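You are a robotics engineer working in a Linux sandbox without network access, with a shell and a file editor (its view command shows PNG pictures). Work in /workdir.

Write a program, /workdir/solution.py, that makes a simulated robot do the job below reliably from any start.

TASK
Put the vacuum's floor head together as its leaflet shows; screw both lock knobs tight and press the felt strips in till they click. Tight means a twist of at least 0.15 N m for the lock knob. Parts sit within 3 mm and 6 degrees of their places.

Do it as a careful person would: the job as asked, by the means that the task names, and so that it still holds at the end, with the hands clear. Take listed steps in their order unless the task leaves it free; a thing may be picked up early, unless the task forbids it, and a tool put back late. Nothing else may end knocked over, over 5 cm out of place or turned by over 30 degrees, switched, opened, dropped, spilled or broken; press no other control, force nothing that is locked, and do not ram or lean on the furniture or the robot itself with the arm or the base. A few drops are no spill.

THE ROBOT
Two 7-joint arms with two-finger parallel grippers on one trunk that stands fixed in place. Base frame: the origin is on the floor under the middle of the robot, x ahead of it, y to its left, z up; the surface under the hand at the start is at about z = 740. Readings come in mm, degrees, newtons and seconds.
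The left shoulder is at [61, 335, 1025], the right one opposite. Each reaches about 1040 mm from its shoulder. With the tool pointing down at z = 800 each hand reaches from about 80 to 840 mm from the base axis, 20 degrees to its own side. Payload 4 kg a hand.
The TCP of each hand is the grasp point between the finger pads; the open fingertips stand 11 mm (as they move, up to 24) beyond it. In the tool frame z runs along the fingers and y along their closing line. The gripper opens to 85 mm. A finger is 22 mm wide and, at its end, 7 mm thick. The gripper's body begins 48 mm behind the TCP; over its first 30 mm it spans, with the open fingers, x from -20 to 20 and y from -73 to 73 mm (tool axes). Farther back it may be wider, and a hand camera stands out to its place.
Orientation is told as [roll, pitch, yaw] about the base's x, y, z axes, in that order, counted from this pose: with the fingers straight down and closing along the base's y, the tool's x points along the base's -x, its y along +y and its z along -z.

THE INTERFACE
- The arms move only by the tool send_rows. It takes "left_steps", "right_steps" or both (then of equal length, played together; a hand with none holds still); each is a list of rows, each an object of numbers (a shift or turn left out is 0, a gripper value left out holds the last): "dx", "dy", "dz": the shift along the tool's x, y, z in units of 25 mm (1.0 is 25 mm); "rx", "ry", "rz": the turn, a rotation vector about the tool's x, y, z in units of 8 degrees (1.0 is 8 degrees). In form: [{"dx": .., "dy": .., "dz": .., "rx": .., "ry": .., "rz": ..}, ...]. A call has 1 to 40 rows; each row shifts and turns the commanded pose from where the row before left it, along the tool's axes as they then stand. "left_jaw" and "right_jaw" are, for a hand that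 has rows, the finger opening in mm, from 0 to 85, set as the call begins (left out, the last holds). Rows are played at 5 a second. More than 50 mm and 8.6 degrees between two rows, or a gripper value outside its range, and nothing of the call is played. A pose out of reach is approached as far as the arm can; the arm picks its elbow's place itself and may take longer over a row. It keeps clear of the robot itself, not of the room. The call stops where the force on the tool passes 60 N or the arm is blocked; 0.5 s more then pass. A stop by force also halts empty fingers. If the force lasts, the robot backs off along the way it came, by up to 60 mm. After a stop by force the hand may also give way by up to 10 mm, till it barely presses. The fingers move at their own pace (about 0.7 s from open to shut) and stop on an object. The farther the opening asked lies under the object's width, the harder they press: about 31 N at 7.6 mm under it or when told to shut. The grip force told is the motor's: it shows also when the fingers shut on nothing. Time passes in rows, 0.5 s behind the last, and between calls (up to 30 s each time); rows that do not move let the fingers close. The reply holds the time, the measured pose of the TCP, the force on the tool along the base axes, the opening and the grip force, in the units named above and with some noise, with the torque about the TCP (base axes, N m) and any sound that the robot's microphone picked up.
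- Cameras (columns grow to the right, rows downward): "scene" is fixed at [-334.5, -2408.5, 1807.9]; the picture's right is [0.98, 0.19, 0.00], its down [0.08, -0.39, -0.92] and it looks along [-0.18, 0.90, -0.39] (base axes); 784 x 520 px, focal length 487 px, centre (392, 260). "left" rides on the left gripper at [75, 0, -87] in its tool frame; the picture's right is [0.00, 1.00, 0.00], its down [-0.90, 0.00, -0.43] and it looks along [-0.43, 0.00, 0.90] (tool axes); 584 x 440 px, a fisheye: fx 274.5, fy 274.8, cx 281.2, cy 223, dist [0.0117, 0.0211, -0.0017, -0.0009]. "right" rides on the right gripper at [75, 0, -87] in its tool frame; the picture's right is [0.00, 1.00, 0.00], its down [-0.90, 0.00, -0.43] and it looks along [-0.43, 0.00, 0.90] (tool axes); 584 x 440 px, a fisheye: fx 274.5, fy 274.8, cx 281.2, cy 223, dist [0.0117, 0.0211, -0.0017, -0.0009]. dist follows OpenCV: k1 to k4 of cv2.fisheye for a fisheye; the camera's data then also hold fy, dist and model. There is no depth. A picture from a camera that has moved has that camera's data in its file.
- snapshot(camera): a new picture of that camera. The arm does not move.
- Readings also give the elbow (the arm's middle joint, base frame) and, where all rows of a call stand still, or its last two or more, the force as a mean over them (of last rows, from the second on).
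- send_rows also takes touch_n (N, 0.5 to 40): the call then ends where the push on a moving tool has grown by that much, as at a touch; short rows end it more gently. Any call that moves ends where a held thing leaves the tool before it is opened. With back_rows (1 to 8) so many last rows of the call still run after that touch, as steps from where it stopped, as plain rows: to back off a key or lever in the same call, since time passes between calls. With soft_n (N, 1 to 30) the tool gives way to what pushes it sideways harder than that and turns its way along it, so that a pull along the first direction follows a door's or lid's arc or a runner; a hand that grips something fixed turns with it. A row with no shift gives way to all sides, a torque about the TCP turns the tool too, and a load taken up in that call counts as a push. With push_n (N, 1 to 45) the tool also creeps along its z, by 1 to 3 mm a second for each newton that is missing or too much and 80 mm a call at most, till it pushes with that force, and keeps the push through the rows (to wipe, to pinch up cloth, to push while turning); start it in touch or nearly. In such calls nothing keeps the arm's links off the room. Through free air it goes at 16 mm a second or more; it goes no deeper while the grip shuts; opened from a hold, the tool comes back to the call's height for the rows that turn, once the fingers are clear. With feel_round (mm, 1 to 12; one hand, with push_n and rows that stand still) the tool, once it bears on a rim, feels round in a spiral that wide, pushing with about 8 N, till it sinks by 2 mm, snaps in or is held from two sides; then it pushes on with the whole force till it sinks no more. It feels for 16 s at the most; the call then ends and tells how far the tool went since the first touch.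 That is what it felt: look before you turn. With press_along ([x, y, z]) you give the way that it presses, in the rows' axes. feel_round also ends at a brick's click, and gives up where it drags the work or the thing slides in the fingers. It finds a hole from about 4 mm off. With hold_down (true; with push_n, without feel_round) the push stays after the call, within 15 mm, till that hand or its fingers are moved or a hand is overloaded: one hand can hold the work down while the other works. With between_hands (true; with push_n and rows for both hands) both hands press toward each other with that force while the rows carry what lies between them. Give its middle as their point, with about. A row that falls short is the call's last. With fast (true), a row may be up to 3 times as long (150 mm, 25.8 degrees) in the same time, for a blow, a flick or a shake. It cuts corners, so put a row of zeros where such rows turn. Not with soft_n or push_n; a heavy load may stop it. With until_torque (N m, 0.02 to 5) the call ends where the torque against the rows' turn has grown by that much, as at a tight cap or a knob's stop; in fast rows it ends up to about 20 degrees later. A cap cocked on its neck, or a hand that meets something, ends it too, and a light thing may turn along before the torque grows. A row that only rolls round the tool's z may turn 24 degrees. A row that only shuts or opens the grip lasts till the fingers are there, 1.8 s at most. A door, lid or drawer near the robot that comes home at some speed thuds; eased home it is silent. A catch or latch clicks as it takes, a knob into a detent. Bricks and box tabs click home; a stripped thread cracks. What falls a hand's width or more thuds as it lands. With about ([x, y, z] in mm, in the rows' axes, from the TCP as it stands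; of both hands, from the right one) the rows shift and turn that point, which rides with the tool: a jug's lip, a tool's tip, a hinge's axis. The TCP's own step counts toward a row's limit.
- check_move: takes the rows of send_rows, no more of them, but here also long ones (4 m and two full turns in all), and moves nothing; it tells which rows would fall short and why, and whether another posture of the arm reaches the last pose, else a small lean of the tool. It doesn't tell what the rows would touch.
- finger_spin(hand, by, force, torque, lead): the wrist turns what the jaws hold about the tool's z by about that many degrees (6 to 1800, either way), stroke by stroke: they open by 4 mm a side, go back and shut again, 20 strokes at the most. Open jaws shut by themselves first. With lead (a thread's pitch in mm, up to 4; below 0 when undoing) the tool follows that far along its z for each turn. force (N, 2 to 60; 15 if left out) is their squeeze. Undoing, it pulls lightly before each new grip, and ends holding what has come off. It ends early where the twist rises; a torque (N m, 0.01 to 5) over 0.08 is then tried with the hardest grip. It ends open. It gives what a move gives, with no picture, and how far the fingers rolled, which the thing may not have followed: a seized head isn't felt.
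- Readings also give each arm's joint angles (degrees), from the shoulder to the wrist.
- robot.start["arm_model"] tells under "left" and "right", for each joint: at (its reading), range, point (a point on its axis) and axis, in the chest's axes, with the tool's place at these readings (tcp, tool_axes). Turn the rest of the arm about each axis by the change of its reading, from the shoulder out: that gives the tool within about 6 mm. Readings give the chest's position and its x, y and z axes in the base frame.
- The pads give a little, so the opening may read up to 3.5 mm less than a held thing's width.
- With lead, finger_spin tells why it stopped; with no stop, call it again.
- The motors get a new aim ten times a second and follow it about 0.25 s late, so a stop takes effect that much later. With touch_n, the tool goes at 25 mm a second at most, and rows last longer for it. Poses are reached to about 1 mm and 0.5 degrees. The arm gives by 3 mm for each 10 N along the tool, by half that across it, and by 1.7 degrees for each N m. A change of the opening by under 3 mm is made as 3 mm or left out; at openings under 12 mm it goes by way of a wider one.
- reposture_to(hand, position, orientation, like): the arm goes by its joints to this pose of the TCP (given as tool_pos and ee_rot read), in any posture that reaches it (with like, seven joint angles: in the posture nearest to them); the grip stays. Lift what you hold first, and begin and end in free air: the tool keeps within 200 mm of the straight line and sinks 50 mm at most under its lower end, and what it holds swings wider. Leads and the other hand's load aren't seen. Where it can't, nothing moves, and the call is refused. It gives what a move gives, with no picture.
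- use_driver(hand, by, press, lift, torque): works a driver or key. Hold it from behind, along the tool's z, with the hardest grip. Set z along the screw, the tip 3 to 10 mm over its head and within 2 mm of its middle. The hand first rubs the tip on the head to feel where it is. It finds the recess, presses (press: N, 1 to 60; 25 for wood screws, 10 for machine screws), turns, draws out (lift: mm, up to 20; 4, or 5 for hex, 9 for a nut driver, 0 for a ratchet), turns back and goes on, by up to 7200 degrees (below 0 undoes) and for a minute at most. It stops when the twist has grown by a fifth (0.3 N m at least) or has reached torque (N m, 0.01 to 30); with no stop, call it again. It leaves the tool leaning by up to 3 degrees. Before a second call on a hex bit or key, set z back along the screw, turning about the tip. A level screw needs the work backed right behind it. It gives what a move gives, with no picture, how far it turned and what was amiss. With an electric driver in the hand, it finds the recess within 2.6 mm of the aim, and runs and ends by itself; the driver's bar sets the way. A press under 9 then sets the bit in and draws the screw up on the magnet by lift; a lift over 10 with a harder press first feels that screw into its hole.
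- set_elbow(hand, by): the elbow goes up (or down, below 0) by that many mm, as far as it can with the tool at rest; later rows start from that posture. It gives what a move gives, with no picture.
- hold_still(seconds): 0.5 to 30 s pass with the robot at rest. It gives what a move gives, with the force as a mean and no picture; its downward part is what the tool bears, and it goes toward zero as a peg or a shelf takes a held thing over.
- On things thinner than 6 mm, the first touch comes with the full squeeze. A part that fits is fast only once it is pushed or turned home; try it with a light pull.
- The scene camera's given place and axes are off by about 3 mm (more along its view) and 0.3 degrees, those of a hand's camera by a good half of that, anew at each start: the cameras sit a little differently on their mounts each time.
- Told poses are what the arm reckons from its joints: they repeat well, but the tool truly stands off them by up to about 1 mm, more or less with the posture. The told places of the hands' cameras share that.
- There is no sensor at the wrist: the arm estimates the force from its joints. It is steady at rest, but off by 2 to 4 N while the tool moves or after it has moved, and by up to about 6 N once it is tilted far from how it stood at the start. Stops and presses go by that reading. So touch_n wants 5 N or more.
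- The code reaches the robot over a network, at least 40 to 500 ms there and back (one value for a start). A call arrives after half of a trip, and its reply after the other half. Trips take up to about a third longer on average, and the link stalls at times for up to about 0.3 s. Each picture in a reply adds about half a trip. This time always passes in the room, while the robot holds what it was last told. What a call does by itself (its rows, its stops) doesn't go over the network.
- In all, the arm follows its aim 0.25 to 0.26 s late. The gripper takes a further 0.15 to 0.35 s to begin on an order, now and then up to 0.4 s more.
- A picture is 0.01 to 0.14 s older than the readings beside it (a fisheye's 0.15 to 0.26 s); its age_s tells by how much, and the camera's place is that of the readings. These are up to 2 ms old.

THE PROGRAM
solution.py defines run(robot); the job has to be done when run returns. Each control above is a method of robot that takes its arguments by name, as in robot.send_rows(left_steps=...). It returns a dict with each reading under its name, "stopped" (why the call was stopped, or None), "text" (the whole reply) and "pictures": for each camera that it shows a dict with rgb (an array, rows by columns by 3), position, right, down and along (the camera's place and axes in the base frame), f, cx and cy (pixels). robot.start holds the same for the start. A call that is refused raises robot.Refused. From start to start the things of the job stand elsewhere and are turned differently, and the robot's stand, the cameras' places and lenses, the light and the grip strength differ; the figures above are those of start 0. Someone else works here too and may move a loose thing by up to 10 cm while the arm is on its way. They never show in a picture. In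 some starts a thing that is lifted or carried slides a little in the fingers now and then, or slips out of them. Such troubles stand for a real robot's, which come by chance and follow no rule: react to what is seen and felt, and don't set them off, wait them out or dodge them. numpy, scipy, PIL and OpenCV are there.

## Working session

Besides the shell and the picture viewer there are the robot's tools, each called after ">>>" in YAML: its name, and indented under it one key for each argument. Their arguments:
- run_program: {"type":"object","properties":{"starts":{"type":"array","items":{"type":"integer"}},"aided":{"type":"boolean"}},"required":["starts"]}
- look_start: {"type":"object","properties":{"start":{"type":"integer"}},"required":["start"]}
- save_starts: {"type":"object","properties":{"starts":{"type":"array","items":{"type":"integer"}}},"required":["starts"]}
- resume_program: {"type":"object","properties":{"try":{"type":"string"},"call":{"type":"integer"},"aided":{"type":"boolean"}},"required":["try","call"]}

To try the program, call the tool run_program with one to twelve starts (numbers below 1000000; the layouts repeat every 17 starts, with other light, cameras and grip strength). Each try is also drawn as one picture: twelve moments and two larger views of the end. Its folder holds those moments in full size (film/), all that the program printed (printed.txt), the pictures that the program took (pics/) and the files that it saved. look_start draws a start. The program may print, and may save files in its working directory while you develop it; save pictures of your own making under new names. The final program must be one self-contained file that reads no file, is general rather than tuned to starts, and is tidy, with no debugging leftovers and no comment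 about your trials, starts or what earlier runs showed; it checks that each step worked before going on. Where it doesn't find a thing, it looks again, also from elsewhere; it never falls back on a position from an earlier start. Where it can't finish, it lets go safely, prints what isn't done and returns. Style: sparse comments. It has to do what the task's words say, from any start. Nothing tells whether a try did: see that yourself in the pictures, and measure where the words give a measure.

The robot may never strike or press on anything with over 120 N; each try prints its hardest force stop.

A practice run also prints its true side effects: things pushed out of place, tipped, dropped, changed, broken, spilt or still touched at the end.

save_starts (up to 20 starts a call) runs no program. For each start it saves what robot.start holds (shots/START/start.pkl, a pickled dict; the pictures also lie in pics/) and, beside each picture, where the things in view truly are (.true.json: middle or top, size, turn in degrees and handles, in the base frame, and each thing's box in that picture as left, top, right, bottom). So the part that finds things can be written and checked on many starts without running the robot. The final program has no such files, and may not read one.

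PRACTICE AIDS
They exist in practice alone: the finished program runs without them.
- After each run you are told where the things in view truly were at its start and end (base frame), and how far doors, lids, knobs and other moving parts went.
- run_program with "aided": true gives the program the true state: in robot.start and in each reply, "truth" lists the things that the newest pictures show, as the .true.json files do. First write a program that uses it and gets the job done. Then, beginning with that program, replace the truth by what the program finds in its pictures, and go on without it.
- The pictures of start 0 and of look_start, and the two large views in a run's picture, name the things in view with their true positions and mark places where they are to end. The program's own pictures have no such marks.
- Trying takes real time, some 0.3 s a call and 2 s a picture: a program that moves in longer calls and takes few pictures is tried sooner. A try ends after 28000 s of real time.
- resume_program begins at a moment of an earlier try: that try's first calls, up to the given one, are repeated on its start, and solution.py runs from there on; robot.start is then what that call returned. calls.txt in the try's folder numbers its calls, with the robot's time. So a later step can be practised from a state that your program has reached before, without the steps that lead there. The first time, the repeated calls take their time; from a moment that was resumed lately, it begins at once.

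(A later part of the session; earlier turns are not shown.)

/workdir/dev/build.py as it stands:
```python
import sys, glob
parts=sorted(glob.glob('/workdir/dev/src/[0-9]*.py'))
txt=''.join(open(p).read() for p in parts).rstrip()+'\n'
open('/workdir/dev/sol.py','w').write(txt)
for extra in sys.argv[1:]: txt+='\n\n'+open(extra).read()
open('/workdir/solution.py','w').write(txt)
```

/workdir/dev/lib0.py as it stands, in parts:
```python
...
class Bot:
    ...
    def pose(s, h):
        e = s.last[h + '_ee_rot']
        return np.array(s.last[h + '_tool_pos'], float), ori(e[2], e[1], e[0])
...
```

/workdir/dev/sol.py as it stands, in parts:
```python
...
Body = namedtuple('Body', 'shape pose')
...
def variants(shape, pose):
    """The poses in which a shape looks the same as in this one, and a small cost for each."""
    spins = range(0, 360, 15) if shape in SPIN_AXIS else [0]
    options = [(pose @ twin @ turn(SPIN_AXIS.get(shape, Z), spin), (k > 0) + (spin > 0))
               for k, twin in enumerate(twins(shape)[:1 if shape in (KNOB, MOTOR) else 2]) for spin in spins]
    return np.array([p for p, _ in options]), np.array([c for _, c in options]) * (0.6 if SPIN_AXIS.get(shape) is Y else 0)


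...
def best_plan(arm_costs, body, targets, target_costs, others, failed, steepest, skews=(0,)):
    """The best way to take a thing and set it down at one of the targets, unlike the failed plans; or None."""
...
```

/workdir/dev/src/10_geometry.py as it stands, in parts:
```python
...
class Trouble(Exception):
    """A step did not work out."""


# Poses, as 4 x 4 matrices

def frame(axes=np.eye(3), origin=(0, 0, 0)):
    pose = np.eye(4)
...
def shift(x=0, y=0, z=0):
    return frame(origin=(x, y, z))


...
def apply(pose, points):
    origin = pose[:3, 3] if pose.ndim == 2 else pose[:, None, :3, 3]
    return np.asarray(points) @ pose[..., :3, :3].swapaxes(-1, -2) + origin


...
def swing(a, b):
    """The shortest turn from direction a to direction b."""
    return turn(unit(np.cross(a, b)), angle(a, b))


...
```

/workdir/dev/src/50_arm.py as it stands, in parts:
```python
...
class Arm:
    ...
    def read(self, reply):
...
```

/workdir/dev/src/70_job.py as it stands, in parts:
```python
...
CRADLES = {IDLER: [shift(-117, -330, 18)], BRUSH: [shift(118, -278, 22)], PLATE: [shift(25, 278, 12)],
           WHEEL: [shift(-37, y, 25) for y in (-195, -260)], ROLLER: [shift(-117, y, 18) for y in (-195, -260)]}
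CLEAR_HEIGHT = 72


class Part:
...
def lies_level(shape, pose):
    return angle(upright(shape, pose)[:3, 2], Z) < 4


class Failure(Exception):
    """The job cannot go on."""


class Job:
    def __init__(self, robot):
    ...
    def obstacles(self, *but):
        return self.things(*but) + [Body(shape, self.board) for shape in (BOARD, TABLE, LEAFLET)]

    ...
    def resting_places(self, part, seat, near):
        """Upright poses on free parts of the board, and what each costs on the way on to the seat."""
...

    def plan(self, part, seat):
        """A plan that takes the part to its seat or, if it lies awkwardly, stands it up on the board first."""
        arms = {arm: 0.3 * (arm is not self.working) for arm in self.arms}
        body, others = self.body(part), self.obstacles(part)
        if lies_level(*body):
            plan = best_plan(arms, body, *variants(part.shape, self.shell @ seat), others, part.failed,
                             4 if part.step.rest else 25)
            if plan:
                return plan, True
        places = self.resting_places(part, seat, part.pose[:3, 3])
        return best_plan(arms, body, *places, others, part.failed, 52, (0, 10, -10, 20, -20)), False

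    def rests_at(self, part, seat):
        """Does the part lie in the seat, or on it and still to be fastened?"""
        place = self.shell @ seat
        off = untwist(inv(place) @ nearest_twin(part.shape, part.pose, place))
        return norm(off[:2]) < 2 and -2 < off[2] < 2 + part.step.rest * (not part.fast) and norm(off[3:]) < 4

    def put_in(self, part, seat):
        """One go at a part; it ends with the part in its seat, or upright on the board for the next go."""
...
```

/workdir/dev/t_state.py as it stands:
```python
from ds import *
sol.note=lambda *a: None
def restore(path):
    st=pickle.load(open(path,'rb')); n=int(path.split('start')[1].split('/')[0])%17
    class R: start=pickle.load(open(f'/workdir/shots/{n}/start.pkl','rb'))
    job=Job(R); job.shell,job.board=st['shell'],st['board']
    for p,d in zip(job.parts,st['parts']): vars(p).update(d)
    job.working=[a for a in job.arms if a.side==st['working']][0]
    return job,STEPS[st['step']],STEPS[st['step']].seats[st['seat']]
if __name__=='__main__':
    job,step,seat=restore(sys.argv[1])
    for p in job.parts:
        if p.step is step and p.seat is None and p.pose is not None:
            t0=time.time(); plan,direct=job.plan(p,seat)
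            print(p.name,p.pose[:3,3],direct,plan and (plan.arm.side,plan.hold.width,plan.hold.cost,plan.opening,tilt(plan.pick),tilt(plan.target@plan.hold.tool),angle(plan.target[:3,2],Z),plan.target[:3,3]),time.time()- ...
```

```bash
cd /workdir/dev; python3 - <<'EOF'
import re
p='src/70_job.py'; s=open(p).read()
old=s[s.index("    def plan(self, part, seat):"):s.index("    def rests_at(self")]
new='''    def plan(self, part, seat):
        """A plan that takes the part to its seat; failing that, one that stands it up or turns it to a better side."""
        arms = {arm: 0.3 * (arm is not self.working) for arm in self.arms}
        body, others = self.body(part), self.obstacles(part)
        if lies_level(*body):
            plan = best_plan(arms, body, *variants(part.shape, self.shell @ seat), others, part.failed,
                             4 if part.step.rest else 25)
            if plan:
                return plan, True
        places, costs = self.resting_places(part, seat, part.pose[:3, 3])
        plan = best_plan(arms, body, places, costs, others, part.failed, 52, SKEWS)
        if plan is None and part.shape not in CRADLES:
            lying = [laid(part.shape, part.pose, place) for place in places[np.argsort(costs, kind='stable')[:36:3]]]
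            good = [pose for pose in lying if best_plan(arms, Body(part.shape, pose), places, costs, others, [], 48)]
            if good:
                plan = best_plan(arms, body, np.array(good), np.zeros(len(good)), others, part.failed, 52, SKEWS)
        return plan, False

'''
s=s.replace(old,new)
s=s.replace('''class Failure(Exception):
    """The job cannot go on."""


''','''def laid(shape, pose, place):
    """The shape lying at the place, on the side that is lowest in this pose."""
    up = max(np.vstack([np.eye(3), 1e-4 - np.eye(3)]), key=lambda way: pose[2, :3] @ way)
    lying = swing(up, Z) @ shift(*-shape.middle)
    return place @ shift(z=-apply(lying, shape.skin)[:, 2].min()) @ lying


''')
s=s.replace("CLEAR_HEIGHT = 72\n","CLEAR_HEIGHT = 72\nSKEWS = (0, 10, -10, 20, -20)\n")
open(p,'w').write(s)
p='src/10_geometry.py'; s=open(p).read()
s=s.replace('''    """A step did not work out."""
''','''    """A step did not work out."""


class Failure(Exception):
    """The job cannot go on."""
''')
open(p,'w').write(s)
EOF
python3 build.py e_log.py; cat ds.py; python3 t_state.py ../runs/013_start40/state_590.pkl
```

```text
import pickle, glob, sys, time
import numpy as np, cv2
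np.set_printoptions(precision=2, suppress=True, linewidth=200)
import sol
from sol import *
RUNS = ['008_start1'] + ['009_start%d' % s for s in (19, 20, 23, 25, 27, 30, 31, 33)]
def load(run, mounts=None):
    shots = pickle.load(open(f'/workdir/runs/{run}/shots.pkl', 'rb'))
    views = []
    for s in shots:
        v = View(s['pic'], camera_pose(s['pic']), s['tool'], s['gap'], (mounts or {}).get(s['side'], np.eye(4)), s['wood'])
        v.tag, v.side, v.truth = s['tag'], s['side'], s['truth']
        views.append(v)
    return views
def shell_truth(views):
    for v in views:
        for t in v.truth:
            if 'shell' in t['name']: return shift(t['centre'][0] - 41, t['centre'][1], 751)
def draw(view, bodies, scale=2, crop=None, others=(), colour=(0, 255, 0)):
    im = cv2.resize(view.rgb, None, fx=scale, fy=scale, interpolation=cv2.INTER_CUBIC)
    pts = []
    for b in bodies:
        uv = view.edges(b, [o for o in list(bodies) + list(others) if o is not b])[1]
        pts.append(uv)
        for u in uv: cv2.circle(im, tuple(np.round(((u + .5) * scale - .5) * 16).astype(int)), 12, colour, -1, cv2.LINE_AA, 4)
    if crop is not None:
        c = view.project(apply(bodies[0].pose, bodies[0].shape.middle)) * scale
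        im = cv2.getRectSubPix(im, (crop * scale, crop * scale), (float(c[0]), float(c[1])))
    return im
def tile(ims, cols, path):
    h, w = max(i.shape[0] for i in ims), max(i.shape[1] for i in ims)
    out = np.zeros((h * -(-len(ims) // cols), w * cols, 3), np.uint8)
    for k, i in enumerate(ims): out[k // cols * h:k // cols * h + i.shape[0], k % cols * w:k % cols * w + i.shape[1]] = i
    cv2.imwrite(path, out[..., ::-1])
MOUNTS = pickle.load(open('/workdir/dev/mounts.pkl', 'rb'))
def ortho(view, x0, x1, y0, y1, z, px=2, T=np.eye(4)):
    xs, ys = np.arange(x1, x0, -1 / px), np.arange(y1, y0, -1 / px)
    P = apply(T, np.dstack([*np.meshgrid(xs, ys, indexing='ij'), np.full((len(xs), len(ys)), z)]))
    uv = view.project(P)
    return lookup(view.rgb, uv), lookup(view.open, uv)
SHAPES = {'bearing block': BLOCK, 'front roller': ROLLER, 'rear wheel': WHEEL, 'brush motor': MOTOR, 'idler gear': IDLER, 'brush roll': BRUSH,
          'suction throat': THROAT, 'sole plate': PLATE, 'lock knob': KNOB, 'felt strip': FELT, 'floor head shell': SHELL}
def truth_body(t):
    s = SHAPES[t['name']]
    P = shift(*t['centre']) @ turn(Z, t['yaw'] + 90)
    if s is SHELL: return Body(s, P @ shift(-41, 0, -27))
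    if s is PLATE: return Body(s, P @ shift(-27, 0, -6))
    if s in (ROLLER, WHEEL, IDLER, BRUSH): return Body(s, P)
    P = P @ shift(*-s.middle)
    if not t['tilt']: P[2, 3] = t['foot_top_z'][0]
    return Body(s, P)
felt strip [276.88 392.62 745.73] False ('right', 59.7, np.float64(0.9278775484910453), 83.7, np.float64(9.951365026952278), np.float64(0.00011459665254114654), np.float64(89.99999999990999), array([326.54, 305.87, 759.99])) 2.5520758628845215
```

>>> run_program:
  starts: [52,53,54,56,57,59,60,61,64,65,66,67]
  aided: true

```text
start 52: the program did not end by itself; ended at 158 s after 78 calls; force stops 0; side effects: none; picture: runs/014_start52/film.png
truly, at the start (base frame, mm): bearing block middle [401.0, 91.0, 746.0], turned -168.0 degrees; front roller middle [482.0, -135.0, 769.0], turned -90.0 degrees; rear wheel middle [562.0, -135.0, 776.0], turned -90.0 degrees; bearing block middle [457.0, -32.0, 766.0], turned 121.0 degrees; front roller middle [482.0, -200.0, 769.0], turned -90.0 degrees; rear wheel middle [562.0, -200.0, 776.0], turned -90.0 degrees; brush motor middle [458.0, -322.0, 759.0], turned 15.0 degrees; idler gear middle [482.0, -270.0, 769.0], turned -90.0 degrees; brush roll middle [717.0, -218.0, 773.0], turned -90.0 degrees; suction throat middle [795.0, -277.0, 762.0], turned 5.0 degrees; sole plate middle [651.0, 338.0, 769.0], turned -90.0 degrees; lock knob middle [449.0, 17.0, 755.0], turned -64.0 degrees; felt strip middle [429.0, 363.0, 751.0], turned -144.0 degrees; lock knob middle [630.0, -238.0, 755.0], turned -53.0 degrees; felt strip middle [464.0, 184.0, 754.0], turned -109.0 degrees; floor head shell middle [640.0, 60.0, 778.0], turned -90.0 degrees
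truly, at the end (base frame, mm): bearing block middle [401.0, 91.0, 746.0], turned -168.0 degrees; front roller middle [482.0, -135.0, 769.0], turned -90.0 degrees; rear wheel middle [562.0, -135.0, 776.0], turned -90.0 degrees; bearing block middle [457.0, -32.0, 766.0], turned 121.0 degrees; front roller middle [482.0, -200.0, 769.0], turned -90.0 degrees; rear wheel middle [562.0, -200.0, 776.0], turned -90.0 degrees; brush motor middle [458.0, -322.0, 759.0], turned 15.0 degrees; idler gear middle [482.0, -270.0, 769.0], turned -90.0 degrees; brush roll middle [717.0, -218.0, 773.0], turned -90.0 degrees; suction throat middle [795.0, -277.0, 762.0], turned 5.0 degrees; sole plate middle [651.0, 338.0, 769.0], turned -90.0 degrees; lock knob middle [449.0, 17.0, 755.0], turned -64.0 degrees; felt strip middle [429.0, 363.0, 751.0], turned -144.0 degrees; lock knob middle [630.0, -238.0, 755.0], turned -53.0 degrees; felt strip middle [464.0, 184.0, 754.0], turned -109.0 degrees; floor head shell middle [640.0, 60.0, 778.0], turned -90.0 degrees

start 53: the program ran to its end; ended at 907 s after 384 calls; force stops 0; side effects: none; picture: runs/014_start53/film.png
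truly, at the start (base frame, mm): bearing block middle [376.0, 170.0, 757.0], turned 38.0 degrees; front roller middle [432.0, -135.0, 769.0], turned -90.0 degrees; rear wheel middle [512.0, -135.0, 776.0], turned -90.0 degrees; bearing block middle [358.0, 71.0, 746.0], turned 117.0 degrees; front roller middle [432.0, -200.0, 769.0], turned -90.0 degrees; rear wheel middle [512.0, -200.0, 776.0], turned -90.0 degrees; brush motor middle [598.0, -308.0, 759.0], turned -168.0 degrees; idler gear middle [432.0, -270.0, 769.0], turned -90.0 degrees; brush roll middle [667.0, -218.0, 773.0], turned -90.0 degrees; suction throat middle [396.0, -330.0, 766.0], turned -134.0 degrees; sole plate middle [601.0, 338.0, 769.0], turned -90.0 degrees; lock knob middle [416.0, -37.0, 755.0], turned -40.0 degrees; felt strip middle [416.0, 277.0, 754.0], turned 71.0 degrees; lock knob middle [396.0, -90.0, 755.0], turned -104.0 degrees; felt strip middle [674.0, 260.0, 754.0], turned -99.0 degrees; floor head shell middle [590.0, 60.0, 778.0], turned -90.0 degrees
truly, at the end (base frame, mm): bearing block middle [376.0, 170.0, 757.0], turned 38.0 degrees; front roller middle [432.0, -135.0, 769.0], turned -90.0 degrees; rear wheel middle [512.0, -135.0, 776.0], turned -90.0 degrees; bearing block middle [358.0, 71.0, 746.0], turned 117.0 degrees; front roller middle [432.0, -200.0, 769.0], turned -90.0 degrees; rear wheel middle [512.0, -200.0, 776.0], turned -90.0 degrees; idler gear middle [556.0, -35.0, 778.0], turned -90.0 degrees; brush roll middle [667.0, -218.0, 773.0], turned -90.0 degrees; suction throat middle [583.0, 59.0, 772.0], turned -90.0 degrees; sole plate middle [601.0, 338.0, 769.0], turned -90.0 degrees; lock knob middle [416.0, -37.0, 755.0], turned -40.0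 degrees; felt strip middle [416.0, 277.0, 754.0], turned 71.0 degrees; lock knob middle [396.0, -90.0, 755.0], turned -104.0 degrees; felt strip middle [674.0, 260.0, 754.0], turned -99.0 degrees
Trying again: the right hand did not get there: stopped in row 7 (right hand): the held thing left the tool; the commanded pose is now the measured one
Trying again: the right hand cannot get there: it found no way there; nothing moved
Trying again: the right hand cannot get there: it found no way there; nothing moved
Trying again: the right hand cannot get there: it found no way there; nothing moved
Trying again: the right hand cannot get there: it found no way there; nothing moved
Trying again: the right hand cannot get there: it found no way there; nothing moved
Trying again: the right hand cannot get there: it found no way there; nothing moved
Trying again: the right hand cannot get there: it found no way there; nothing moved
Trying again: the right hand cannot get there: it found no way there; nothing moved
Stopped: the bearing block could not be put in. Not done: bearing block, bearing block, brush roll, rear wheel, rear wheel, front roller, front roller, sole plate, lock knob, lock knob, felt strip, felt strip

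start 54: the program did not end by itself; ended at 161 s after 78 calls; force stops 0; side effects: none; picture: runs/014_start54/film.png
truly, at the start (base frame, mm): bearing block middle [305.0, 96.0, 766.0], turned 103.0 degrees; front roller middle [332.0, -185.0, 769.0], turned -90.0 degrees; rear wheel middle [412.0, -185.0, 776.0], turned -90.0 degrees; bearing block middle [340.0, -10.0, 766.0], turned -134.0 degrees; front roller middle [332.0, -250.0, 769.0], turned -90.0 degrees; rear wheel middle [412.0, -250.0, 776.0], turned -90.0 degrees; brush motor middle [312.0, -131.0, 759.0], turned -157.0 degrees; idler gear middle [332.0, -320.0, 769.0], turned -90.0 degrees; brush roll middle [567.0, -268.0, 773.0], turned -90.0 degrees; suction throat middle [496.0, -290.0, 766.0], turned -114.0 degrees; sole plate middle [501.0, 288.0, 769.0], turned -90.0 degrees; lock knob middle [283.0, -193.0, 752.0], turned -24.0 degrees; felt strip middle [392.0, 276.0, 754.0], turned -61.0 degrees; lock knob middle [323.0, -382.0, 755.0], turned -47.0 degrees; felt strip middle [398.0, 381.0, 754.0], turned 75.0 degrees; floor head shell middle [490.0, 10.0, 778.0], turned -90.0 degrees
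truly, at the end (base frame, mm): bearing block middle [305.0, 96.0, 766.0], turned 103.0 degrees; front roller middle [332.0, -185.0, 769.0], turned -90.0 degrees; rear wheel middle [412.0, -185.0, 776.0], turned -90.0 degrees; bearing block middle [340.0, -10.0, 766.0], turned -134.0 degrees; front roller middle [332.0, -250.0, 769.0], turned -90.0 degrees; rear wheel middle [412.0, -250.0, 776.0], turned -90.0 degrees; brush motor middle [312.0, -131.0, 759.0], turned -157.0 degrees; idler gear middle [332.0, -320.0, 769.0], turned -90.0 degrees; brush roll middle [567.0, -268.0, 773.0], turned -90.0 degrees; suction throat middle [496.0, -290.0, 766.0], turned -114.0 degrees; sole plate middle [501.0, 288.0, 769.0], turned -90.0 degrees; lock knob middle [283.0, -193.0, 752.0], turned -23.0 degrees; felt strip middle [392.0, 276.0, 754.0], turned -61.0 degrees; felt strip middle [398.0, 381.0, 754.0], turned 75.0 degrees; floor head shell middle [490.0, 10.0, 778.0], turned -90.0 degrees; floor head board middle [457.0, 10.0, 759.0], turned -90.0 degrees

start 56: the program ran to its end; ended at 1971 s after 768 calls; force stops 0; side effects: none; picture: runs/014_start56/film.png
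truly, at the start (base frame, mm): bearing block middle [419.0, 192.0, 766.0], turned -153.0 degrees; front roller middle [432.0, -35.0, 769.0], turned -90.0 degrees; rear wheel middle [512.0, -35.0, 776.0], turned -90.0 degrees; bearing block middle [482.0, 465.0, 766.0], turned -121.0 degrees; front roller middle [432.0, -100.0, 769.0], turned -90.0 degrees; rear wheel middle [512.0, -100.0, 776.0], turned -90.0 degrees; brush motor middle [421.0, -222.0, 759.0], turned -102.0 degrees; idler gear middle [432.0, -170.0, 769.0], turned -90.0 degrees; brush roll middle [667.0, -118.0, 773.0], turned -90.0 degrees; suction throat middle [513.0, -208.0, 766.0], turned 58.0 degrees; sole plate middle [601.0, 438.0, 769.0], turned -90.0 degrees; lock knob middle [655.0, 313.0, 755.0], turned 82.0 degrees; felt strip middle [387.0, 348.0, 753.0], turned 17.0 degrees; lock knob middle [420.0, 272.0, 755.0], turned -4.0 degrees; felt strip middle [409.0, 490.0, 754.0], turned 88.0 degrees; floor head shell middle [590.0, 160.0, 778.0], turned -90.0 degrees
truly, at the end (base frame, mm): front roller middle [499.0, 230.0, 788.0], turned -91.0 degrees; rear wheel middle [638.0, 197.0, 786.0], turned -91.0 degrees; bearing block middle [530.0, 270.0, 772.0], turned -91.0 degrees; front roller middle [497.0, 89.0, 788.0], turned -91.0 degrees; rear wheel middle [637.0, 121.0, 786.0], turned -91.0 degrees; brush roll middle [530.0, 160.0, 778.0], turned -90.0 degrees; sole plate middle [574.0, 160.0, 797.0], turned -90.0 degrees; lock knob middle [597.0, 259.0, 801.0], turned 76.0 degrees; felt strip middle [564.0, 102.0, 800.0], turned 89.0 degrees; lock knob middle [595.0, 59.0, 801.0], turned -154.0 degrees; felt strip middle [565.0, 218.0, 800.0], turned -90.0 degrees; floor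 head board middle [557.0, 160.0, 759.0], turned -90.0 degrees; new impeller middle [639.0, -620.0, 752.0], turned -90.0 degrees; floor head shell middle [589.0, 159.0, 778.0], turned -91.0 degrees
Trying again: something is in the way at the front roller
Trying again: the felt strip was not gripped well
Trying again: the felt strip is no longer where it was

start 57: the program ran to its end; ended at 1397 s after 699 calls; force stops 0; side effects: none; picture: runs/014_start57/film.png
truly, at the start (base frame, mm): bearing block middle [276.0, 231.0, 757.0], turned 73.0 degrees; front roller middle [332.0, -185.0, 769.0], turned -90.0 degrees; rear wheel middle [412.0, -185.0, 776.0], turned -90.0 degrees; bearing block middle [298.0, 192.0, 766.0], turned 65.0 degrees; front roller middle [332.0, -250.0, 769.0], turned -90.0 degrees; rear wheel middle [412.0, -250.0, 776.0], turned -90.0 degrees; brush motor middle [484.0, -276.0, 759.0], turned -18.0 degrees; idler gear middle [332.0, -320.0, 769.0], turned -90.0 degrees; brush roll middle [567.0, -268.0, 773.0], turned -90.0 degrees; suction throat middle [647.0, -332.0, 763.0], turned 22.0 degrees; sole plate middle [501.0, 288.0, 769.0], turned -90.0 degrees; lock knob middle [458.0, 238.0, 755.0], turned 164.0 degrees; felt strip middle [351.0, 233.0, 754.0], turned -109.0 degrees; lock knob middle [298.0, -80.0, 755.0], turned 111.0 degrees; felt strip middle [272.0, 391.0, 746.0], turned -89.0 degrees; floor head shell middle [490.0, 10.0, 778.0], turned -90.0 degrees
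truly, at the end (base frame, mm): bearing block middle [432.0, 123.0, 772.0], turned 90.0 degrees; front roller middle [399.0, 83.0, 788.0], turned -90.0 degrees; rear wheel middle [540.0, 50.0, 786.0], turned -90.0 degrees; front roller middle [399.0, -57.0, 788.0], turned -91.0 degrees; rear wheel middle [539.0, -25.0, 786.0], turned -90.0 degrees; brush roll middle [432.0, 13.0, 778.0], turned -90.0 degrees; sole plate middle [477.0, 13.0, 797.0], turned -90.0 degrees; lock knob middle [458.0, 238.0, 755.0], turned 164.0 degrees; felt strip middle [351.0, 233.0, 754.0], turned -109.0 degrees; lock knob middle [298.0, -80.0, 755.0], turned 111.0 degrees
Trying again: the suction throat slipped in the hand
Trying again: the brush roll is no longer where it was
Trying again: the left hand did not get there: stopped in row 16 (left hand): the held thing left the tool; the commanded pose is now the measured one
Stopped: the shell was lost from sight. Not done: sole plate, lock knob, lock knob, felt strip, felt strip

start 59: the program ran to its end; ended at 1787 s after 815 calls; force stops 0; side effects: none; picture: runs/014_start59/film.png
truly, at the start (base frame, mm): bearing block middle [255.0, 439.0, 751.0], turned 83.0 degrees; front roller middle [332.0, -135.0, 769.0], turned -90.0 degrees; rear wheel middle [412.0, -135.0, 776.0], turned -90.0 degrees; bearing block middle [343.0, 172.0, 766.0], turned -154.0 degrees; front roller middle [332.0, -200.0, 769.0], turned -90.0 degrees; rear wheel middle [412.0, -200.0, 776.0], turned -90.0 degrees; brush motor middle [303.0, -369.0, 754.0], turned -62.0 degrees; idler gear middle [332.0, -270.0, 769.0], turned -90.0 degrees; brush roll middle [567.0, -218.0, 773.0], turned -90.0 degrees; suction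 throat middle [495.0, -218.0, 766.0], turned 33.0 degrees; sole plate middle [501.0, 338.0, 769.0], turned -90.0 degrees; lock knob middle [330.0, -14.0, 755.0], turned 91.0 degrees; felt strip middle [314.0, 271.0, 754.0], turned -179.0 degrees; lock knob middle [423.0, -342.0, 755.0], turned 85.0 degrees; felt strip middle [301.0, 324.0, 754.0], turned 21.0 degrees; floor head shell middle [490.0, 60.0, 778.0], turned -90.0 degrees
truly, at the end (base frame, mm): bearing block middle [368.0, 205.0, 772.0], turned -71.0 degrees; front roller middle [325.0, -115.0, 769.0], turned -89.0 degrees; rear wheel middle [418.0, -150.0, 771.0], turned -113.0 degrees; bearing block middle [441.0, -2.0, 772.0], turned -71.0 degrees; front roller middle [325.0, -180.0, 769.0], turned -89.0 degrees; rear wheel middle [519.0, 102.0, 786.0], turned -71.0 degrees; brush motor middle [468.0, 50.0, 778.0], turned -70.0 degrees; idler gear middle [458.0, 21.0, 778.0], turned -71.0 degrees; brush roll middle [405.0, 100.0, 778.0], turned -71.0 degrees; suction throat middle [451.0, 119.0, 772.0], turned -71.0 degrees; sole plate middle [487.0, 372.0, 769.0], turned -91.0 degrees; lock knob middle [321.0, 6.0, 755.0], turned 91.0 degrees; felt strip middle [302.0, 291.0, 754.0], turned -179.0 degrees; lock knob middle [418.0, -321.0, 755.0], turned 85.0 degrees; felt strip middle [289.0, 344.0, 754.0], turned 22.0 degrees; floor head shell middle [459.0, 121.0, 778.0], turned -71.0 degrees
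Trying again: the suction throat is no longer where it was
Trying again: the suction throat is no longer where it was
Trying again: the brush motor did not come up: stopped in row 4 (right hand): the held thing left the tool; the commanded pose is now the measured one
Trying again: the right hand did not get there: stopped in row 5 (right hand): the held thing left the tool; the commanded pose is now the measured one
Trying again: the shell is no longer where it was
Trying again: the left hand cannot get there: it found no way there; nothing moved
Trying again: the left hand cannot get there: it found no way there; nothing moved
Trying again: the left hand cannot get there: it found no way there; nothing moved
Trying again: the left hand cannot get there: it found no way there; nothing moved
Trying again: the left hand cannot get there: it found no way there; nothing moved
Stopped: the rear wheel could not be put in. Not done: rear wheel, front roller, front roller, sole plate, lock knob, lock knob, felt strip, felt strip

start 60: the program ran to its end; ended at 1236 s after 551 calls; force stops 0; side effects: none; picture: runs/014_start60/film.png
truly, at the start (base frame, mm): bearing block middle [449.0, -165.0, 766.0], turned 178.0 degrees; front roller middle [482.0, -135.0, 769.0], turned -90.0 degrees; rear wheel middle [562.0, -135.0, 776.0], turned -90.0 degrees; bearing block middle [635.0, -192.0, 766.0], turned 54.0 degrees; front roller middle [482.0, -200.0, 769.0], turned -90.0 degrees; rear wheel middle [562.0, -200.0, 776.0], turned -90.0 degrees; brush motor middle [652.0, -339.0, 759.0], turned -145.0 degrees; idler gear middle [482.0, -270.0, 769.0], turned -90.0 degrees; brush roll middle [717.0, -218.0, 773.0], turned -90.0 degrees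; suction throat middle [645.0, -145.0, 766.0], turned -90.0 degrees; sole plate middle [651.0, 338.0, 769.0], turned -90.0 degrees; lock knob middle [430.0, -256.0, 748.0], turned -157.0 degrees; felt strip middle [464.0, 361.0, 754.0], turned -179.0 degrees; lock knob middle [538.0, -299.0, 755.0], turned 107.0 degrees; felt strip middle [444.0, 181.0, 754.0], turned -24.0 degrees; floor head shell middle [640.0, 60.0, 778.0], turned -90.0 degrees
truly, at the end (base frame, mm): bearing block middle [582.0, 171.0, 772.0], turned 90.0 degrees; front roller middle [482.0, -135.0, 769.0], turned -90.0 degrees; rear wheel middle [562.0, -135.0, 776.0], turned -90.0 degrees; bearing block middle [582.0, -49.0, 772.0], turned 88.0 degrees; front roller middle [482.0, -200.0, 769.0], turned -90.0 degrees; rear wheel middle [562.0, -200.0, 776.0], turned -90.0 degrees; brush motor middle [625.0, -8.0, 778.0], turned -91.0 degrees; idler gear middle [607.0, -32.0, 778.0], turned -90.0 degrees; brush roll middle [718.0, -205.0, 776.0], turned 90.0 degrees; suction throat middle [633.0, 61.0, 772.0], turned -90.0 degrees; sole plate middle [651.0, 338.0, 769.0], turned -90.0 degrees; lock knob middle [430.0, -256.0, 748.0], turned -156.0 degrees; felt strip middle [464.0, 361.0, 754.0], turned -179.0 degrees; lock knob middle [538.0, -299.0, 755.0], turned 107.0 degrees; felt strip middle [444.0, 181.0, 754.0], turned -24.0 degrees
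Trying again: the brush roll does not go into its seat
Trying again: the brush roll is no longer where it was
Stopped: the brush roll was not found. Not done: brush roll, rear wheel, rear wheel, front roller, front roller, sole plate, lock knob, lock knob, felt strip, felt strip

start 61: the program ran to its end; ended at 1654 s after 645 calls; force stops 0; side effects: none; picture: runs/014_start61/film.png
truly, at the start (base frame, mm): bearing block middle [390.0, 60.0, 766.0], turned 78.0 degrees; front roller middle [432.0, -85.0, 769.0], turned -90.0 degrees; rear wheel middle [512.0, -85.0, 776.0], turned -90.0 degrees; bearing block middle [593.0, -55.0, 766.0], turned 160.0 degrees; front roller middle [432.0, -150.0, 769.0], turned -90.0 degrees; rear wheel middle [512.0, -150.0, 776.0], turned -90.0 degrees; brush motor middle [601.0, -295.0, 759.0], turned 18.0 degrees; idler gear middle [432.0, -220.0, 769.0], turned -90.0 degrees; brush roll middle [667.0, -168.0, 773.0], turned -90.0 degrees; suction throat middle [604.0, -215.0, 766.0], turned -104.0 degrees; sole plate middle [601.0, 388.0, 769.0], turned -90.0 degrees; lock knob middle [660.0, 301.0, 755.0], turned -158.0 degrees; felt strip middle [388.0, 353.0, 754.0], turned -25.0 degrees; lock knob middle [399.0, -28.0, 755.0], turned -51.0 degrees; felt strip middle [499.0, 453.0, 754.0], turned 95.0 degrees; floor head shell middle [590.0, 110.0, 778.0], turned -90.0 degrees
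truly, at the end (base frame, mm): bearing block middle [531.0, 218.0, 772.0], turned -91.0 degrees; front roller middle [498.0, 178.0, 788.0], turned -90.0 degrees; rear wheel middle [638.0, 145.0, 786.0], turned -91.0 degrees; front roller middle [497.0, 38.0, 788.0], turned -90.0 degrees; rear wheel middle [637.0, 69.0, 786.0], turned -90.0 degrees; brush roll middle [531.0, 109.0, 778.0], turned -91.0 degrees; sole plate middle [575.0, 108.0, 797.0], turned -91.0 degrees; lock knob middle [597.0, 208.0, 801.0], turned 137.0 degrees; felt strip middle [564.0, 50.0, 800.0], turned -90.0 degrees; lock knob middle [595.0, 8.0, 801.0], turned -85.0 degrees; felt strip middle [565.0, 166.0, 800.0], turned 90.0 degrees; new impeller middle [639.0, -670.0, 752.0], turned -90.0 degrees

start 64: the program ran to its end; ended at 1442 s after 442 calls; force stops 0; side effects: none; picture: runs/014_start64/film.png
truly, at the start (base frame, mm): bearing block middle [342.0, -117.0, 766.0], turned -27.0 degrees; front roller middle [382.0, -135.0, 769.0], turned -90.0 degrees; rear wheel middle [462.0, -135.0, 776.0], turned -90.0 degrees; bearing block middle [413.0, 195.0, 766.0], turned -16.0 degrees; front roller middle [382.0, -200.0, 769.0], turned -90.0 degrees; rear wheel middle [462.0, -200.0, 776.0], turned -90.0 degrees; brush motor middle [442.0, -355.0, 759.0], turned -71.0 degrees; idler gear middle [382.0, -270.0, 769.0], turned -90.0 degrees; brush roll middle [617.0, -218.0, 773.0], turned -90.0 degrees; suction throat middle [686.0, -250.0, 764.0], turned 113.0 degrees; sole plate middle [551.0, 338.0, 769.0], turned -90.0 degrees; lock knob middle [321.0, 206.0, 746.0], turned -140.0 degrees; felt strip middle [500.0, 377.0, 754.0], turned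 -88.0 degrees; lock knob middle [540.0, -290.0, 755.0], turned 86.0 degrees; felt strip middle [393.0, 384.0, 754.0], turned 113.0 degrees; floor head shell middle [540.0, 60.0, 778.0], turned -90.0 degrees
truly, at the end (base frame, mm): bearing block middle [476.0, -12.0, 761.0], turned 33.0 degrees; front roller middle [382.0, -135.0, 769.0], turned -90.0 degrees; rear wheel middle [462.0, -135.0, 776.0], turned -90.0 degrees; bearing block middle [484.0, -49.0, 772.0], turned 90.0 degrees; front roller middle [382.0, -200.0, 769.0], turned -90.0 degrees; rear wheel middle [462.0, -200.0, 776.0], turned -90.0 degrees; idler gear middle [509.0, -33.0, 778.0], turned -87.0 degrees; brush roll middle [617.0, -218.0, 773.0], turned -90.0 degrees; suction throat middle [535.0, 60.0, 772.0], turned -90.0 degrees; sole plate middle [551.0, 338.0, 769.0], turned -90.0 degrees; lock knob middle [321.0, 206.0, 746.0], turned -140.0 degrees; felt strip middle [500.0, 377.0, 754.0], turned -88.0 degrees; lock knob middle [540.0, -290.0, 755.0], turned 86.0 degrees; felt strip middle [393.0, 384.0, 754.0], turned 113.0 degrees; new impeller middle [589.0, -720.0, 752.0], turned -90.0 degrees
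Trying again: the right hand did not get there: stopped in row 20 (right hand): the held thing left the tool; the commanded pose is now the measured one
Trying again: no grip reaches the bearing block
Trying again: no grip reaches the bearing block
Trying again: no grip reaches the bearing block
Trying again: no grip reaches the bearing block
Trying again: no grip reaches the bearing block
Trying again: no grip reaches the bearing block
Trying again: no grip reaches the bearing block
Trying again: no grip reaches the bearing block
Stopped: the bearing block could not be put in. Not done: bearing block, brush roll, rear wheel, rear wheel, front roller, front roller, sole plate, lock knob, lock knob, felt strip, felt strip

start 65: the program ran to its end; ended at 3385 s after 1452 calls; force stops 0; side effects: none; picture: runs/014_start65/film.png
truly, at the start (base frame, mm): bearing block middle [399.0, 111.0, 766.0], turned -63.0 degrees; front roller middle [382.0, -85.0, 769.0], turned -90.0 degrees; rear wheel middle [462.0, -85.0, 776.0], turned -90.0 degrees; bearing block middle [352.0, 349.0, 766.0], turned -13.0 degrees; front roller middle [382.0, -150.0, 769.0], turned -90.0 degrees; rear wheel middle [462.0, -150.0, 776.0], turned -90.0 degrees; brush motor middle [327.0, -303.0, 755.0], turned 137.0 degrees; idler gear middle [382.0, -220.0, 769.0], turned -90.0 degrees; brush roll middle [617.0, -168.0, 773.0], turned -90.0 degrees; suction throat middle [532.0, -243.0, 766.0], turned 145.0 degrees; sole plate middle [551.0, 388.0, 769.0], turned -90.0 degrees; lock knob middle [333.0, 270.0, 752.0], turned -121.0 degrees; felt strip middle [609.0, 311.0, 754.0], turned -125.0 degrees; lock knob middle [333.0, -218.0, 752.0], turned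 23.0 degrees; felt strip middle [420.0, 486.0, 754.0], turned 68.0 degrees; floor head shell middle [540.0, 110.0, 778.0], turned -90.0 degrees
truly, at the end (base frame, mm): front roller middle [442.0, 193.0, 788.0], turned -89.0 degrees; rear wheel middle [583.0, 164.0, 786.0], turned -89.0 degrees; front roller middle [444.0, 53.0, 788.0], turned -89.0 degrees; rear wheel middle [584.0, 88.0, 786.0], turned -89.0 degrees; brush roll middle [475.0, 125.0, 778.0], turned -89.0 degrees; sole plate middle [521.0, 124.0, 797.0], turned -89.0 degrees; lock knob middle [543.0, 25.0, 801.0], turned 8.0 degrees; felt strip middle [512.0, 66.0, 800.0], turned 91.0 degrees; lock knob middle [539.0, 225.0, 801.0], turned -124.0 degrees; felt strip middle [510.0, 182.0, 800.0], turned 91.0 degrees; new impeller middle [589.0, -670.0, 752.0], turned -90.0 degrees; floor head shell middle [534.0, 125.0, 778.0], turned -89.0 degrees; floor head board middle [507.0, 111.0, 759.0], turned -90.0 degrees
Trying again: the rear wheel does not go into its seat
Trying again: the rear wheel does not go into its seat
Trying again: the rear wheel does not go into its seat
Trying again: the rear wheel does not go into its seat
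Trying again: the rear wheel does not go into its seat
Trying again: the lock knob did not get tight

start 66: the program ran to its end; ended at 1872 s after 750 calls; force stops 0; side effects: none; picture: runs/014_start66/film.png
truly, at the start (base frame, mm): bearing block middle [421.0, 376.0, 766.0], turned 171.0 degrees; front roller middle [382.0, -135.0, 769.0], turned -90.0 degrees; rear wheel middle [462.0, -135.0, 776.0], turned -90.0 degrees; bearing block middle [373.0, -9.0, 766.0], turned -71.0 degrees; front roller middle [382.0, -200.0, 769.0], turned -90.0 degrees; rear wheel middle [462.0, -200.0, 776.0], turned -90.0 degrees; brush motor middle [360.0, -367.0, 754.0], turned -16.0 degrees; idler gear middle [382.0, -270.0, 769.0], turned -90.0 degrees; brush roll middle [617.0, -218.0, 773.0], turned -90.0 degrees; suction throat middle [395.0, 153.0, 766.0], turned -157.0 degrees; sole plate middle [551.0, 338.0, 769.0], turned -90.0 degrees; lock knob middle [332.0, 40.0, 751.0], turned 16.0 degrees; felt strip middle [380.0, 430.0, 754.0], turned 126.0 degrees; lock knob middle [330.0, -119.0, 748.0], turned 166.0 degrees; felt strip middle [427.0, 256.0, 754.0], turned -57.0 degrees; floor head shell middle [540.0, 60.0, 778.0], turned -90.0 degrees
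truly, at the end (base frame, mm): bearing block middle [479.0, 170.0, 772.0], turned 90.0 degrees; front roller middle [447.0, 131.0, 788.0], turned -90.0 degrees; rear wheel middle [586.0, 97.0, 786.0], turned -90.0 degrees; front roller middle [446.0, -10.0, 788.0], turned -90.0 degrees; rear wheel middle [586.0, 21.0, 786.0], turned -90.0 degrees; brush roll middle [479.0, 60.0, 778.0], turned -90.0 degrees; sole plate middle [523.0, 60.0, 797.0], turned -90.0 degrees; lock knob middle [545.0, 160.0, 801.0], turned -177.0 degrees; felt strip middle [514.0, 118.0, 800.0], turned -90.0 degrees; lock knob middle [544.0, -40.0, 801.0], turned 153.0 degrees; felt strip middle [513.0, 2.0, 800.0], turned -90.0 degrees
Trying again: the right hand did not get there: stopped in row 5 (right hand): the held thing left the tool; the commanded pose is now the measured one
Trying again: the brush motor slipped in the hand

start 67: the program did not end by itself; ended at 162 s after 80 calls; force stops 0; side effects: none; picture: runs/014_start67/film.png
truly, at the start (base frame, mm): bearing block middle [288.0, -96.0, 766.0], turned 101.0 degrees; front roller middle [282.0, -135.0, 769.0], turned -90.0 degrees; rear wheel middle [362.0, -135.0, 776.0], turned -90.0 degrees; bearing block middle [273.0, 28.0, 766.0], turned 104.0 degrees; front roller middle [282.0, -200.0, 769.0], turned -90.0 degrees; rear wheel middle [362.0, -200.0, 776.0], turned -90.0 degrees; brush motor middle [344.0, -246.0, 759.0], turned 10.0 degrees; idler gear middle [282.0, -270.0, 769.0], turned -90.0 degrees; brush roll middle [517.0, -218.0, 773.0], turned -90.0 degrees; suction throat middle [447.0, -221.0, 766.0], turned 163.0 degrees; sole plate middle [451.0, 338.0, 769.0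], turned -90.0 degrees; lock knob middle [243.0, -93.0, 755.0], turned 1.0 degrees; felt strip middle [218.0, 181.0, 746.0], turned -68.0 degrees; lock knob middle [233.0, -349.0, 751.0], turned 135.0 degrees; felt strip middle [333.0, 446.0, 754.0], turned -60.0 degrees; floor head shell middle [440.0, 60.0, 778.0], turned -90.0 degrees
truly, at the end (base frame, mm): bearing block middle [288.0, -96.0, 766.0], turned 101.0 degrees; front roller middle [282.0, -135.0, 769.0], turned -90.0 degrees; rear wheel middle [362.0, -135.0, 776.0], turned -90.0 degrees; bearing block middle [273.0, 28.0, 766.0], turned 104.0 degrees; front roller middle [282.0, -200.0, 769.0], turned -90.0 degrees; rear wheel middle [362.0, -200.0, 776.0], turned -90.0 degrees; brush motor middle [344.0, -246.0, 759.0], turned 10.0 degrees; idler gear middle [282.0, -270.0, 769.0], turned -90.0 degrees; brush roll middle [517.0, -218.0, 773.0], turned -90.0 degrees; suction throat middle [447.0, -221.0, 766.0], turned 163.0 degrees; sole plate middle [451.0, 338.0, 769.0], turned -90.0 degrees; lock knob middle [243.0, -93.0, 755.0], turned 1.0 degrees; felt strip middle [218.0, 181.0, 746.0], turned -68.0 degrees; lock knob middle [233.0, -349.0, 751.0], turned 135.0 degrees; felt strip middle [333.0, 446.0, 754.0], turned -60.0 degrees; floor head shell middle [440.0, 60.0, 778.0], turned -90.0 degrees
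```

```bash
cd /workdir/runs; nproc; free -g; cat /sys/fs/cgroup/memory.max /sys/fs/cgroup/memory.peak /sys/fs/cgroup/memory.events 2>/dev/null; ls 014_start52 014_start52/film; cat 014_start52/printed.txt; tail -3 014_start52/log.txt | cut -c1-200; tail -3 014_start52/calls.txt | cut -c1-200; for s in 53 56 57 59 60 61 64 65 66; do tail -1 014_start$s/log.txt; done
```

```text
2
               total        used        free      shared  buff/cache   available
Mem:               3           0           3           0           0           3
Swap:              0           0           0
014_start52:
calls.txt
film
film.png
log.txt
pics
printed.txt
solution.py
trace.txt

014_start52/film:
00_0s.png
01_13s.png
02_28s.png
03_44s.png
04_60s.png
05_75s.png
06_83s.png
07_97s.png
08_111s.png
09_132s.png
10_149s.png
11_158s.png
#78 t157 candidate rear wheel @[ 561.6 -199.4  775.9] y-0.2 err[-0.4   0.57 -0.05] dyaw -0.2 tilt 0/10 true[562, -200, 776] (0.54 0.75 3172.33)
#78 t157 candidate rear wheel @[669.7 138.3 774.2] y-89.5 err[107.75 273.28  -1.77] dyaw -89.5 tilt 0/10 true[562, -135, 776] (0.28 0.31 1503.50)
#78 t157 candidate rear wheel @[600.2 197.5 770.7] y-0.3 err[ 38.2  332.49  -5.32] dyaw -0.3 tilt 15/10 true[562, -135, 776] (0.16 0.39 1394.35)
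76 155.7 s send_rows
77 157.3 s hold_still
78 157.4 s snapshot
#376 t907 END real 1095
#768 t1971 END real 2425
#699 t1397 END real 1599
#810 t1787 END real 1815
#551 t1236 END real 1444
#645 t1654 END real 2144
#442 t1442 END real 2024
#1452 t3385 END real 4065
#750 t1872 END real 2347
```

```bash
cd /workdir/runs/014_start53; grep -n "GO" log.txt | head -8; awk '/GO bearing block/{c++} c>=1 && c<=3' log.txt | cut -c1-210 | head -60
```

```text
21:#78 t155 ==== GO suction throat real 467
36:#110 t218 ==== GO brush motor real 531
48:#138 t278 ==== GO brush motor real 582
65:#197 t407 ==== GO idler gear real 685
80:#230 t466 ==== GO bearing block real 743
89:#248 t518 ==== GO bearing block real 786
98:#266 t571 ==== GO bearing block real 828
107:#284 t624 ==== GO bearing block real 871
#230 t466 ==== GO bearing block real 743
#236 t480 refined bearing block @[374.1  64.4 745.7] y69.4 err[-0.26 -0.49 -0.29] dyaw 42.4 tilt 90/90 true[358, 71, 746] (0.87 0.74 4264.49)
#239 t489 searched bearing block @[374.1  64.2 745.6] y69.3 err[-0.18 -0.62 -0.42] dyaw 42.3 tilt 90/90 true[358, 71, 746] (0.88 0.76 6658.90)
#239 t489 plan bearing block False right 22 28 45.84 45.00 [  0.    18.51  49.01 -35.18 -35.18 -84.92] [423.76  69.14 748.92]
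#240 t498 TROUBLE the right hand cannot get there: it found no way there; nothing moved
#248 t518 review [ 0.15 -0.24 -0.02 -0.04 -0.02  0.07] [ 0.11 -0.21  0.01 -0.05 -0.04 -0.01] 0.73 @[549.4  58.3 750.8] y-0.0 err[-0.62 -0.65 -0.17] dyaw -0.0 tilt 0/0 true[591, 59, 778]
#248 t518   still in suction throat 0.82 0.70 5561.20
#248 t518   still in brush motor 0.68 0.46 3495.53
#248 t518   still in idler gear 0.71 0.44 502.96
#248 t518 ==== GO bearing block real 786
#254 t532 refined bearing block @[374.2  64.4 745.7] y69.3 err[-0.17 -0.48 -0.25] dyaw 42.3 tilt 90/90 true[358, 71, 746] (0.88 0.75 4369.43)
#257 t542 searched bearing block @[374.2  64.2 745.5] y69.2 err[-0.11 -0.65 -0.53] dyaw 42.2 tilt 90/90 true[358, 71, 746] (0.89 0.76 6742.45)
#257 t542 plan bearing block False right 22 28 45.83 45.00 [  0.    18.51  49.01 -35.18  35.18  84.92] [423.76  69.14 748.92]
#258 t555 TROUBLE the right hand cannot get there: it found no way there; nothing moved
#266 t571 review [ 0.01  0.02 -0.02 -0.05  0.    0.09] [-0.08  0.04  0.11 -0.06 -0.02  0.01] 0.74 @[549.3  58.4 750.9] y-0.0 err[-0.69 -0.6  -0.08] dyaw -0.0 tilt 0/0 true[591, 59, 778]
#266 t571   still in suction throat 0.84 0.73 5525.83
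#266 t571   still in brush motor 0.66 0.44 3497.07
#266 t571   still in idler gear 0.70 0.44 507.95
#266 t571 ==== GO bearing block real 828
#272 t586 refined bearing block @[374.1  64.3 746. ] y69.3 err[-0.25 -0.51  0.05] dyaw 42.3 tilt 90/90 true[358, 71, 746] (0.87 0.79 4446.69)
#275 t596 searched bearing block @[374.2  64.2 746.1] y69.3 err[-0.15 -0.58  0.12] dyaw 42.3 tilt 90/90 true[358, 71, 746] (0.88 0.79 6864.50)
#275 t596 plan bearing block False right 22 28 45.84 45.00 [  0.    17.51  49.01 -35.18 -35.18 -84.92] [423.76  69.14 748.92]
#276 t604 TROUBLE the right hand cannot get there: it found no way there; nothing moved
#284 t624 review [-0.05 -0.16 -0.03 -0.06 -0.03  0.13] [ 0.03 -0.13  0.04 -0.01 -0.02  0.01] 0.73 @[549.4  58.3 750.9] y-0.0 err[-0.66 -0.74 -0.04] dyaw -0.0 tilt 0/0 true[591, 59, 778]
#284 t624   still in suction throat 0.80 0.69 5530.98
#284 t624   still in brush motor 0.66 0.46 3469.66
#284 t624   still in idler gear 0.72 0.45 505.50
```

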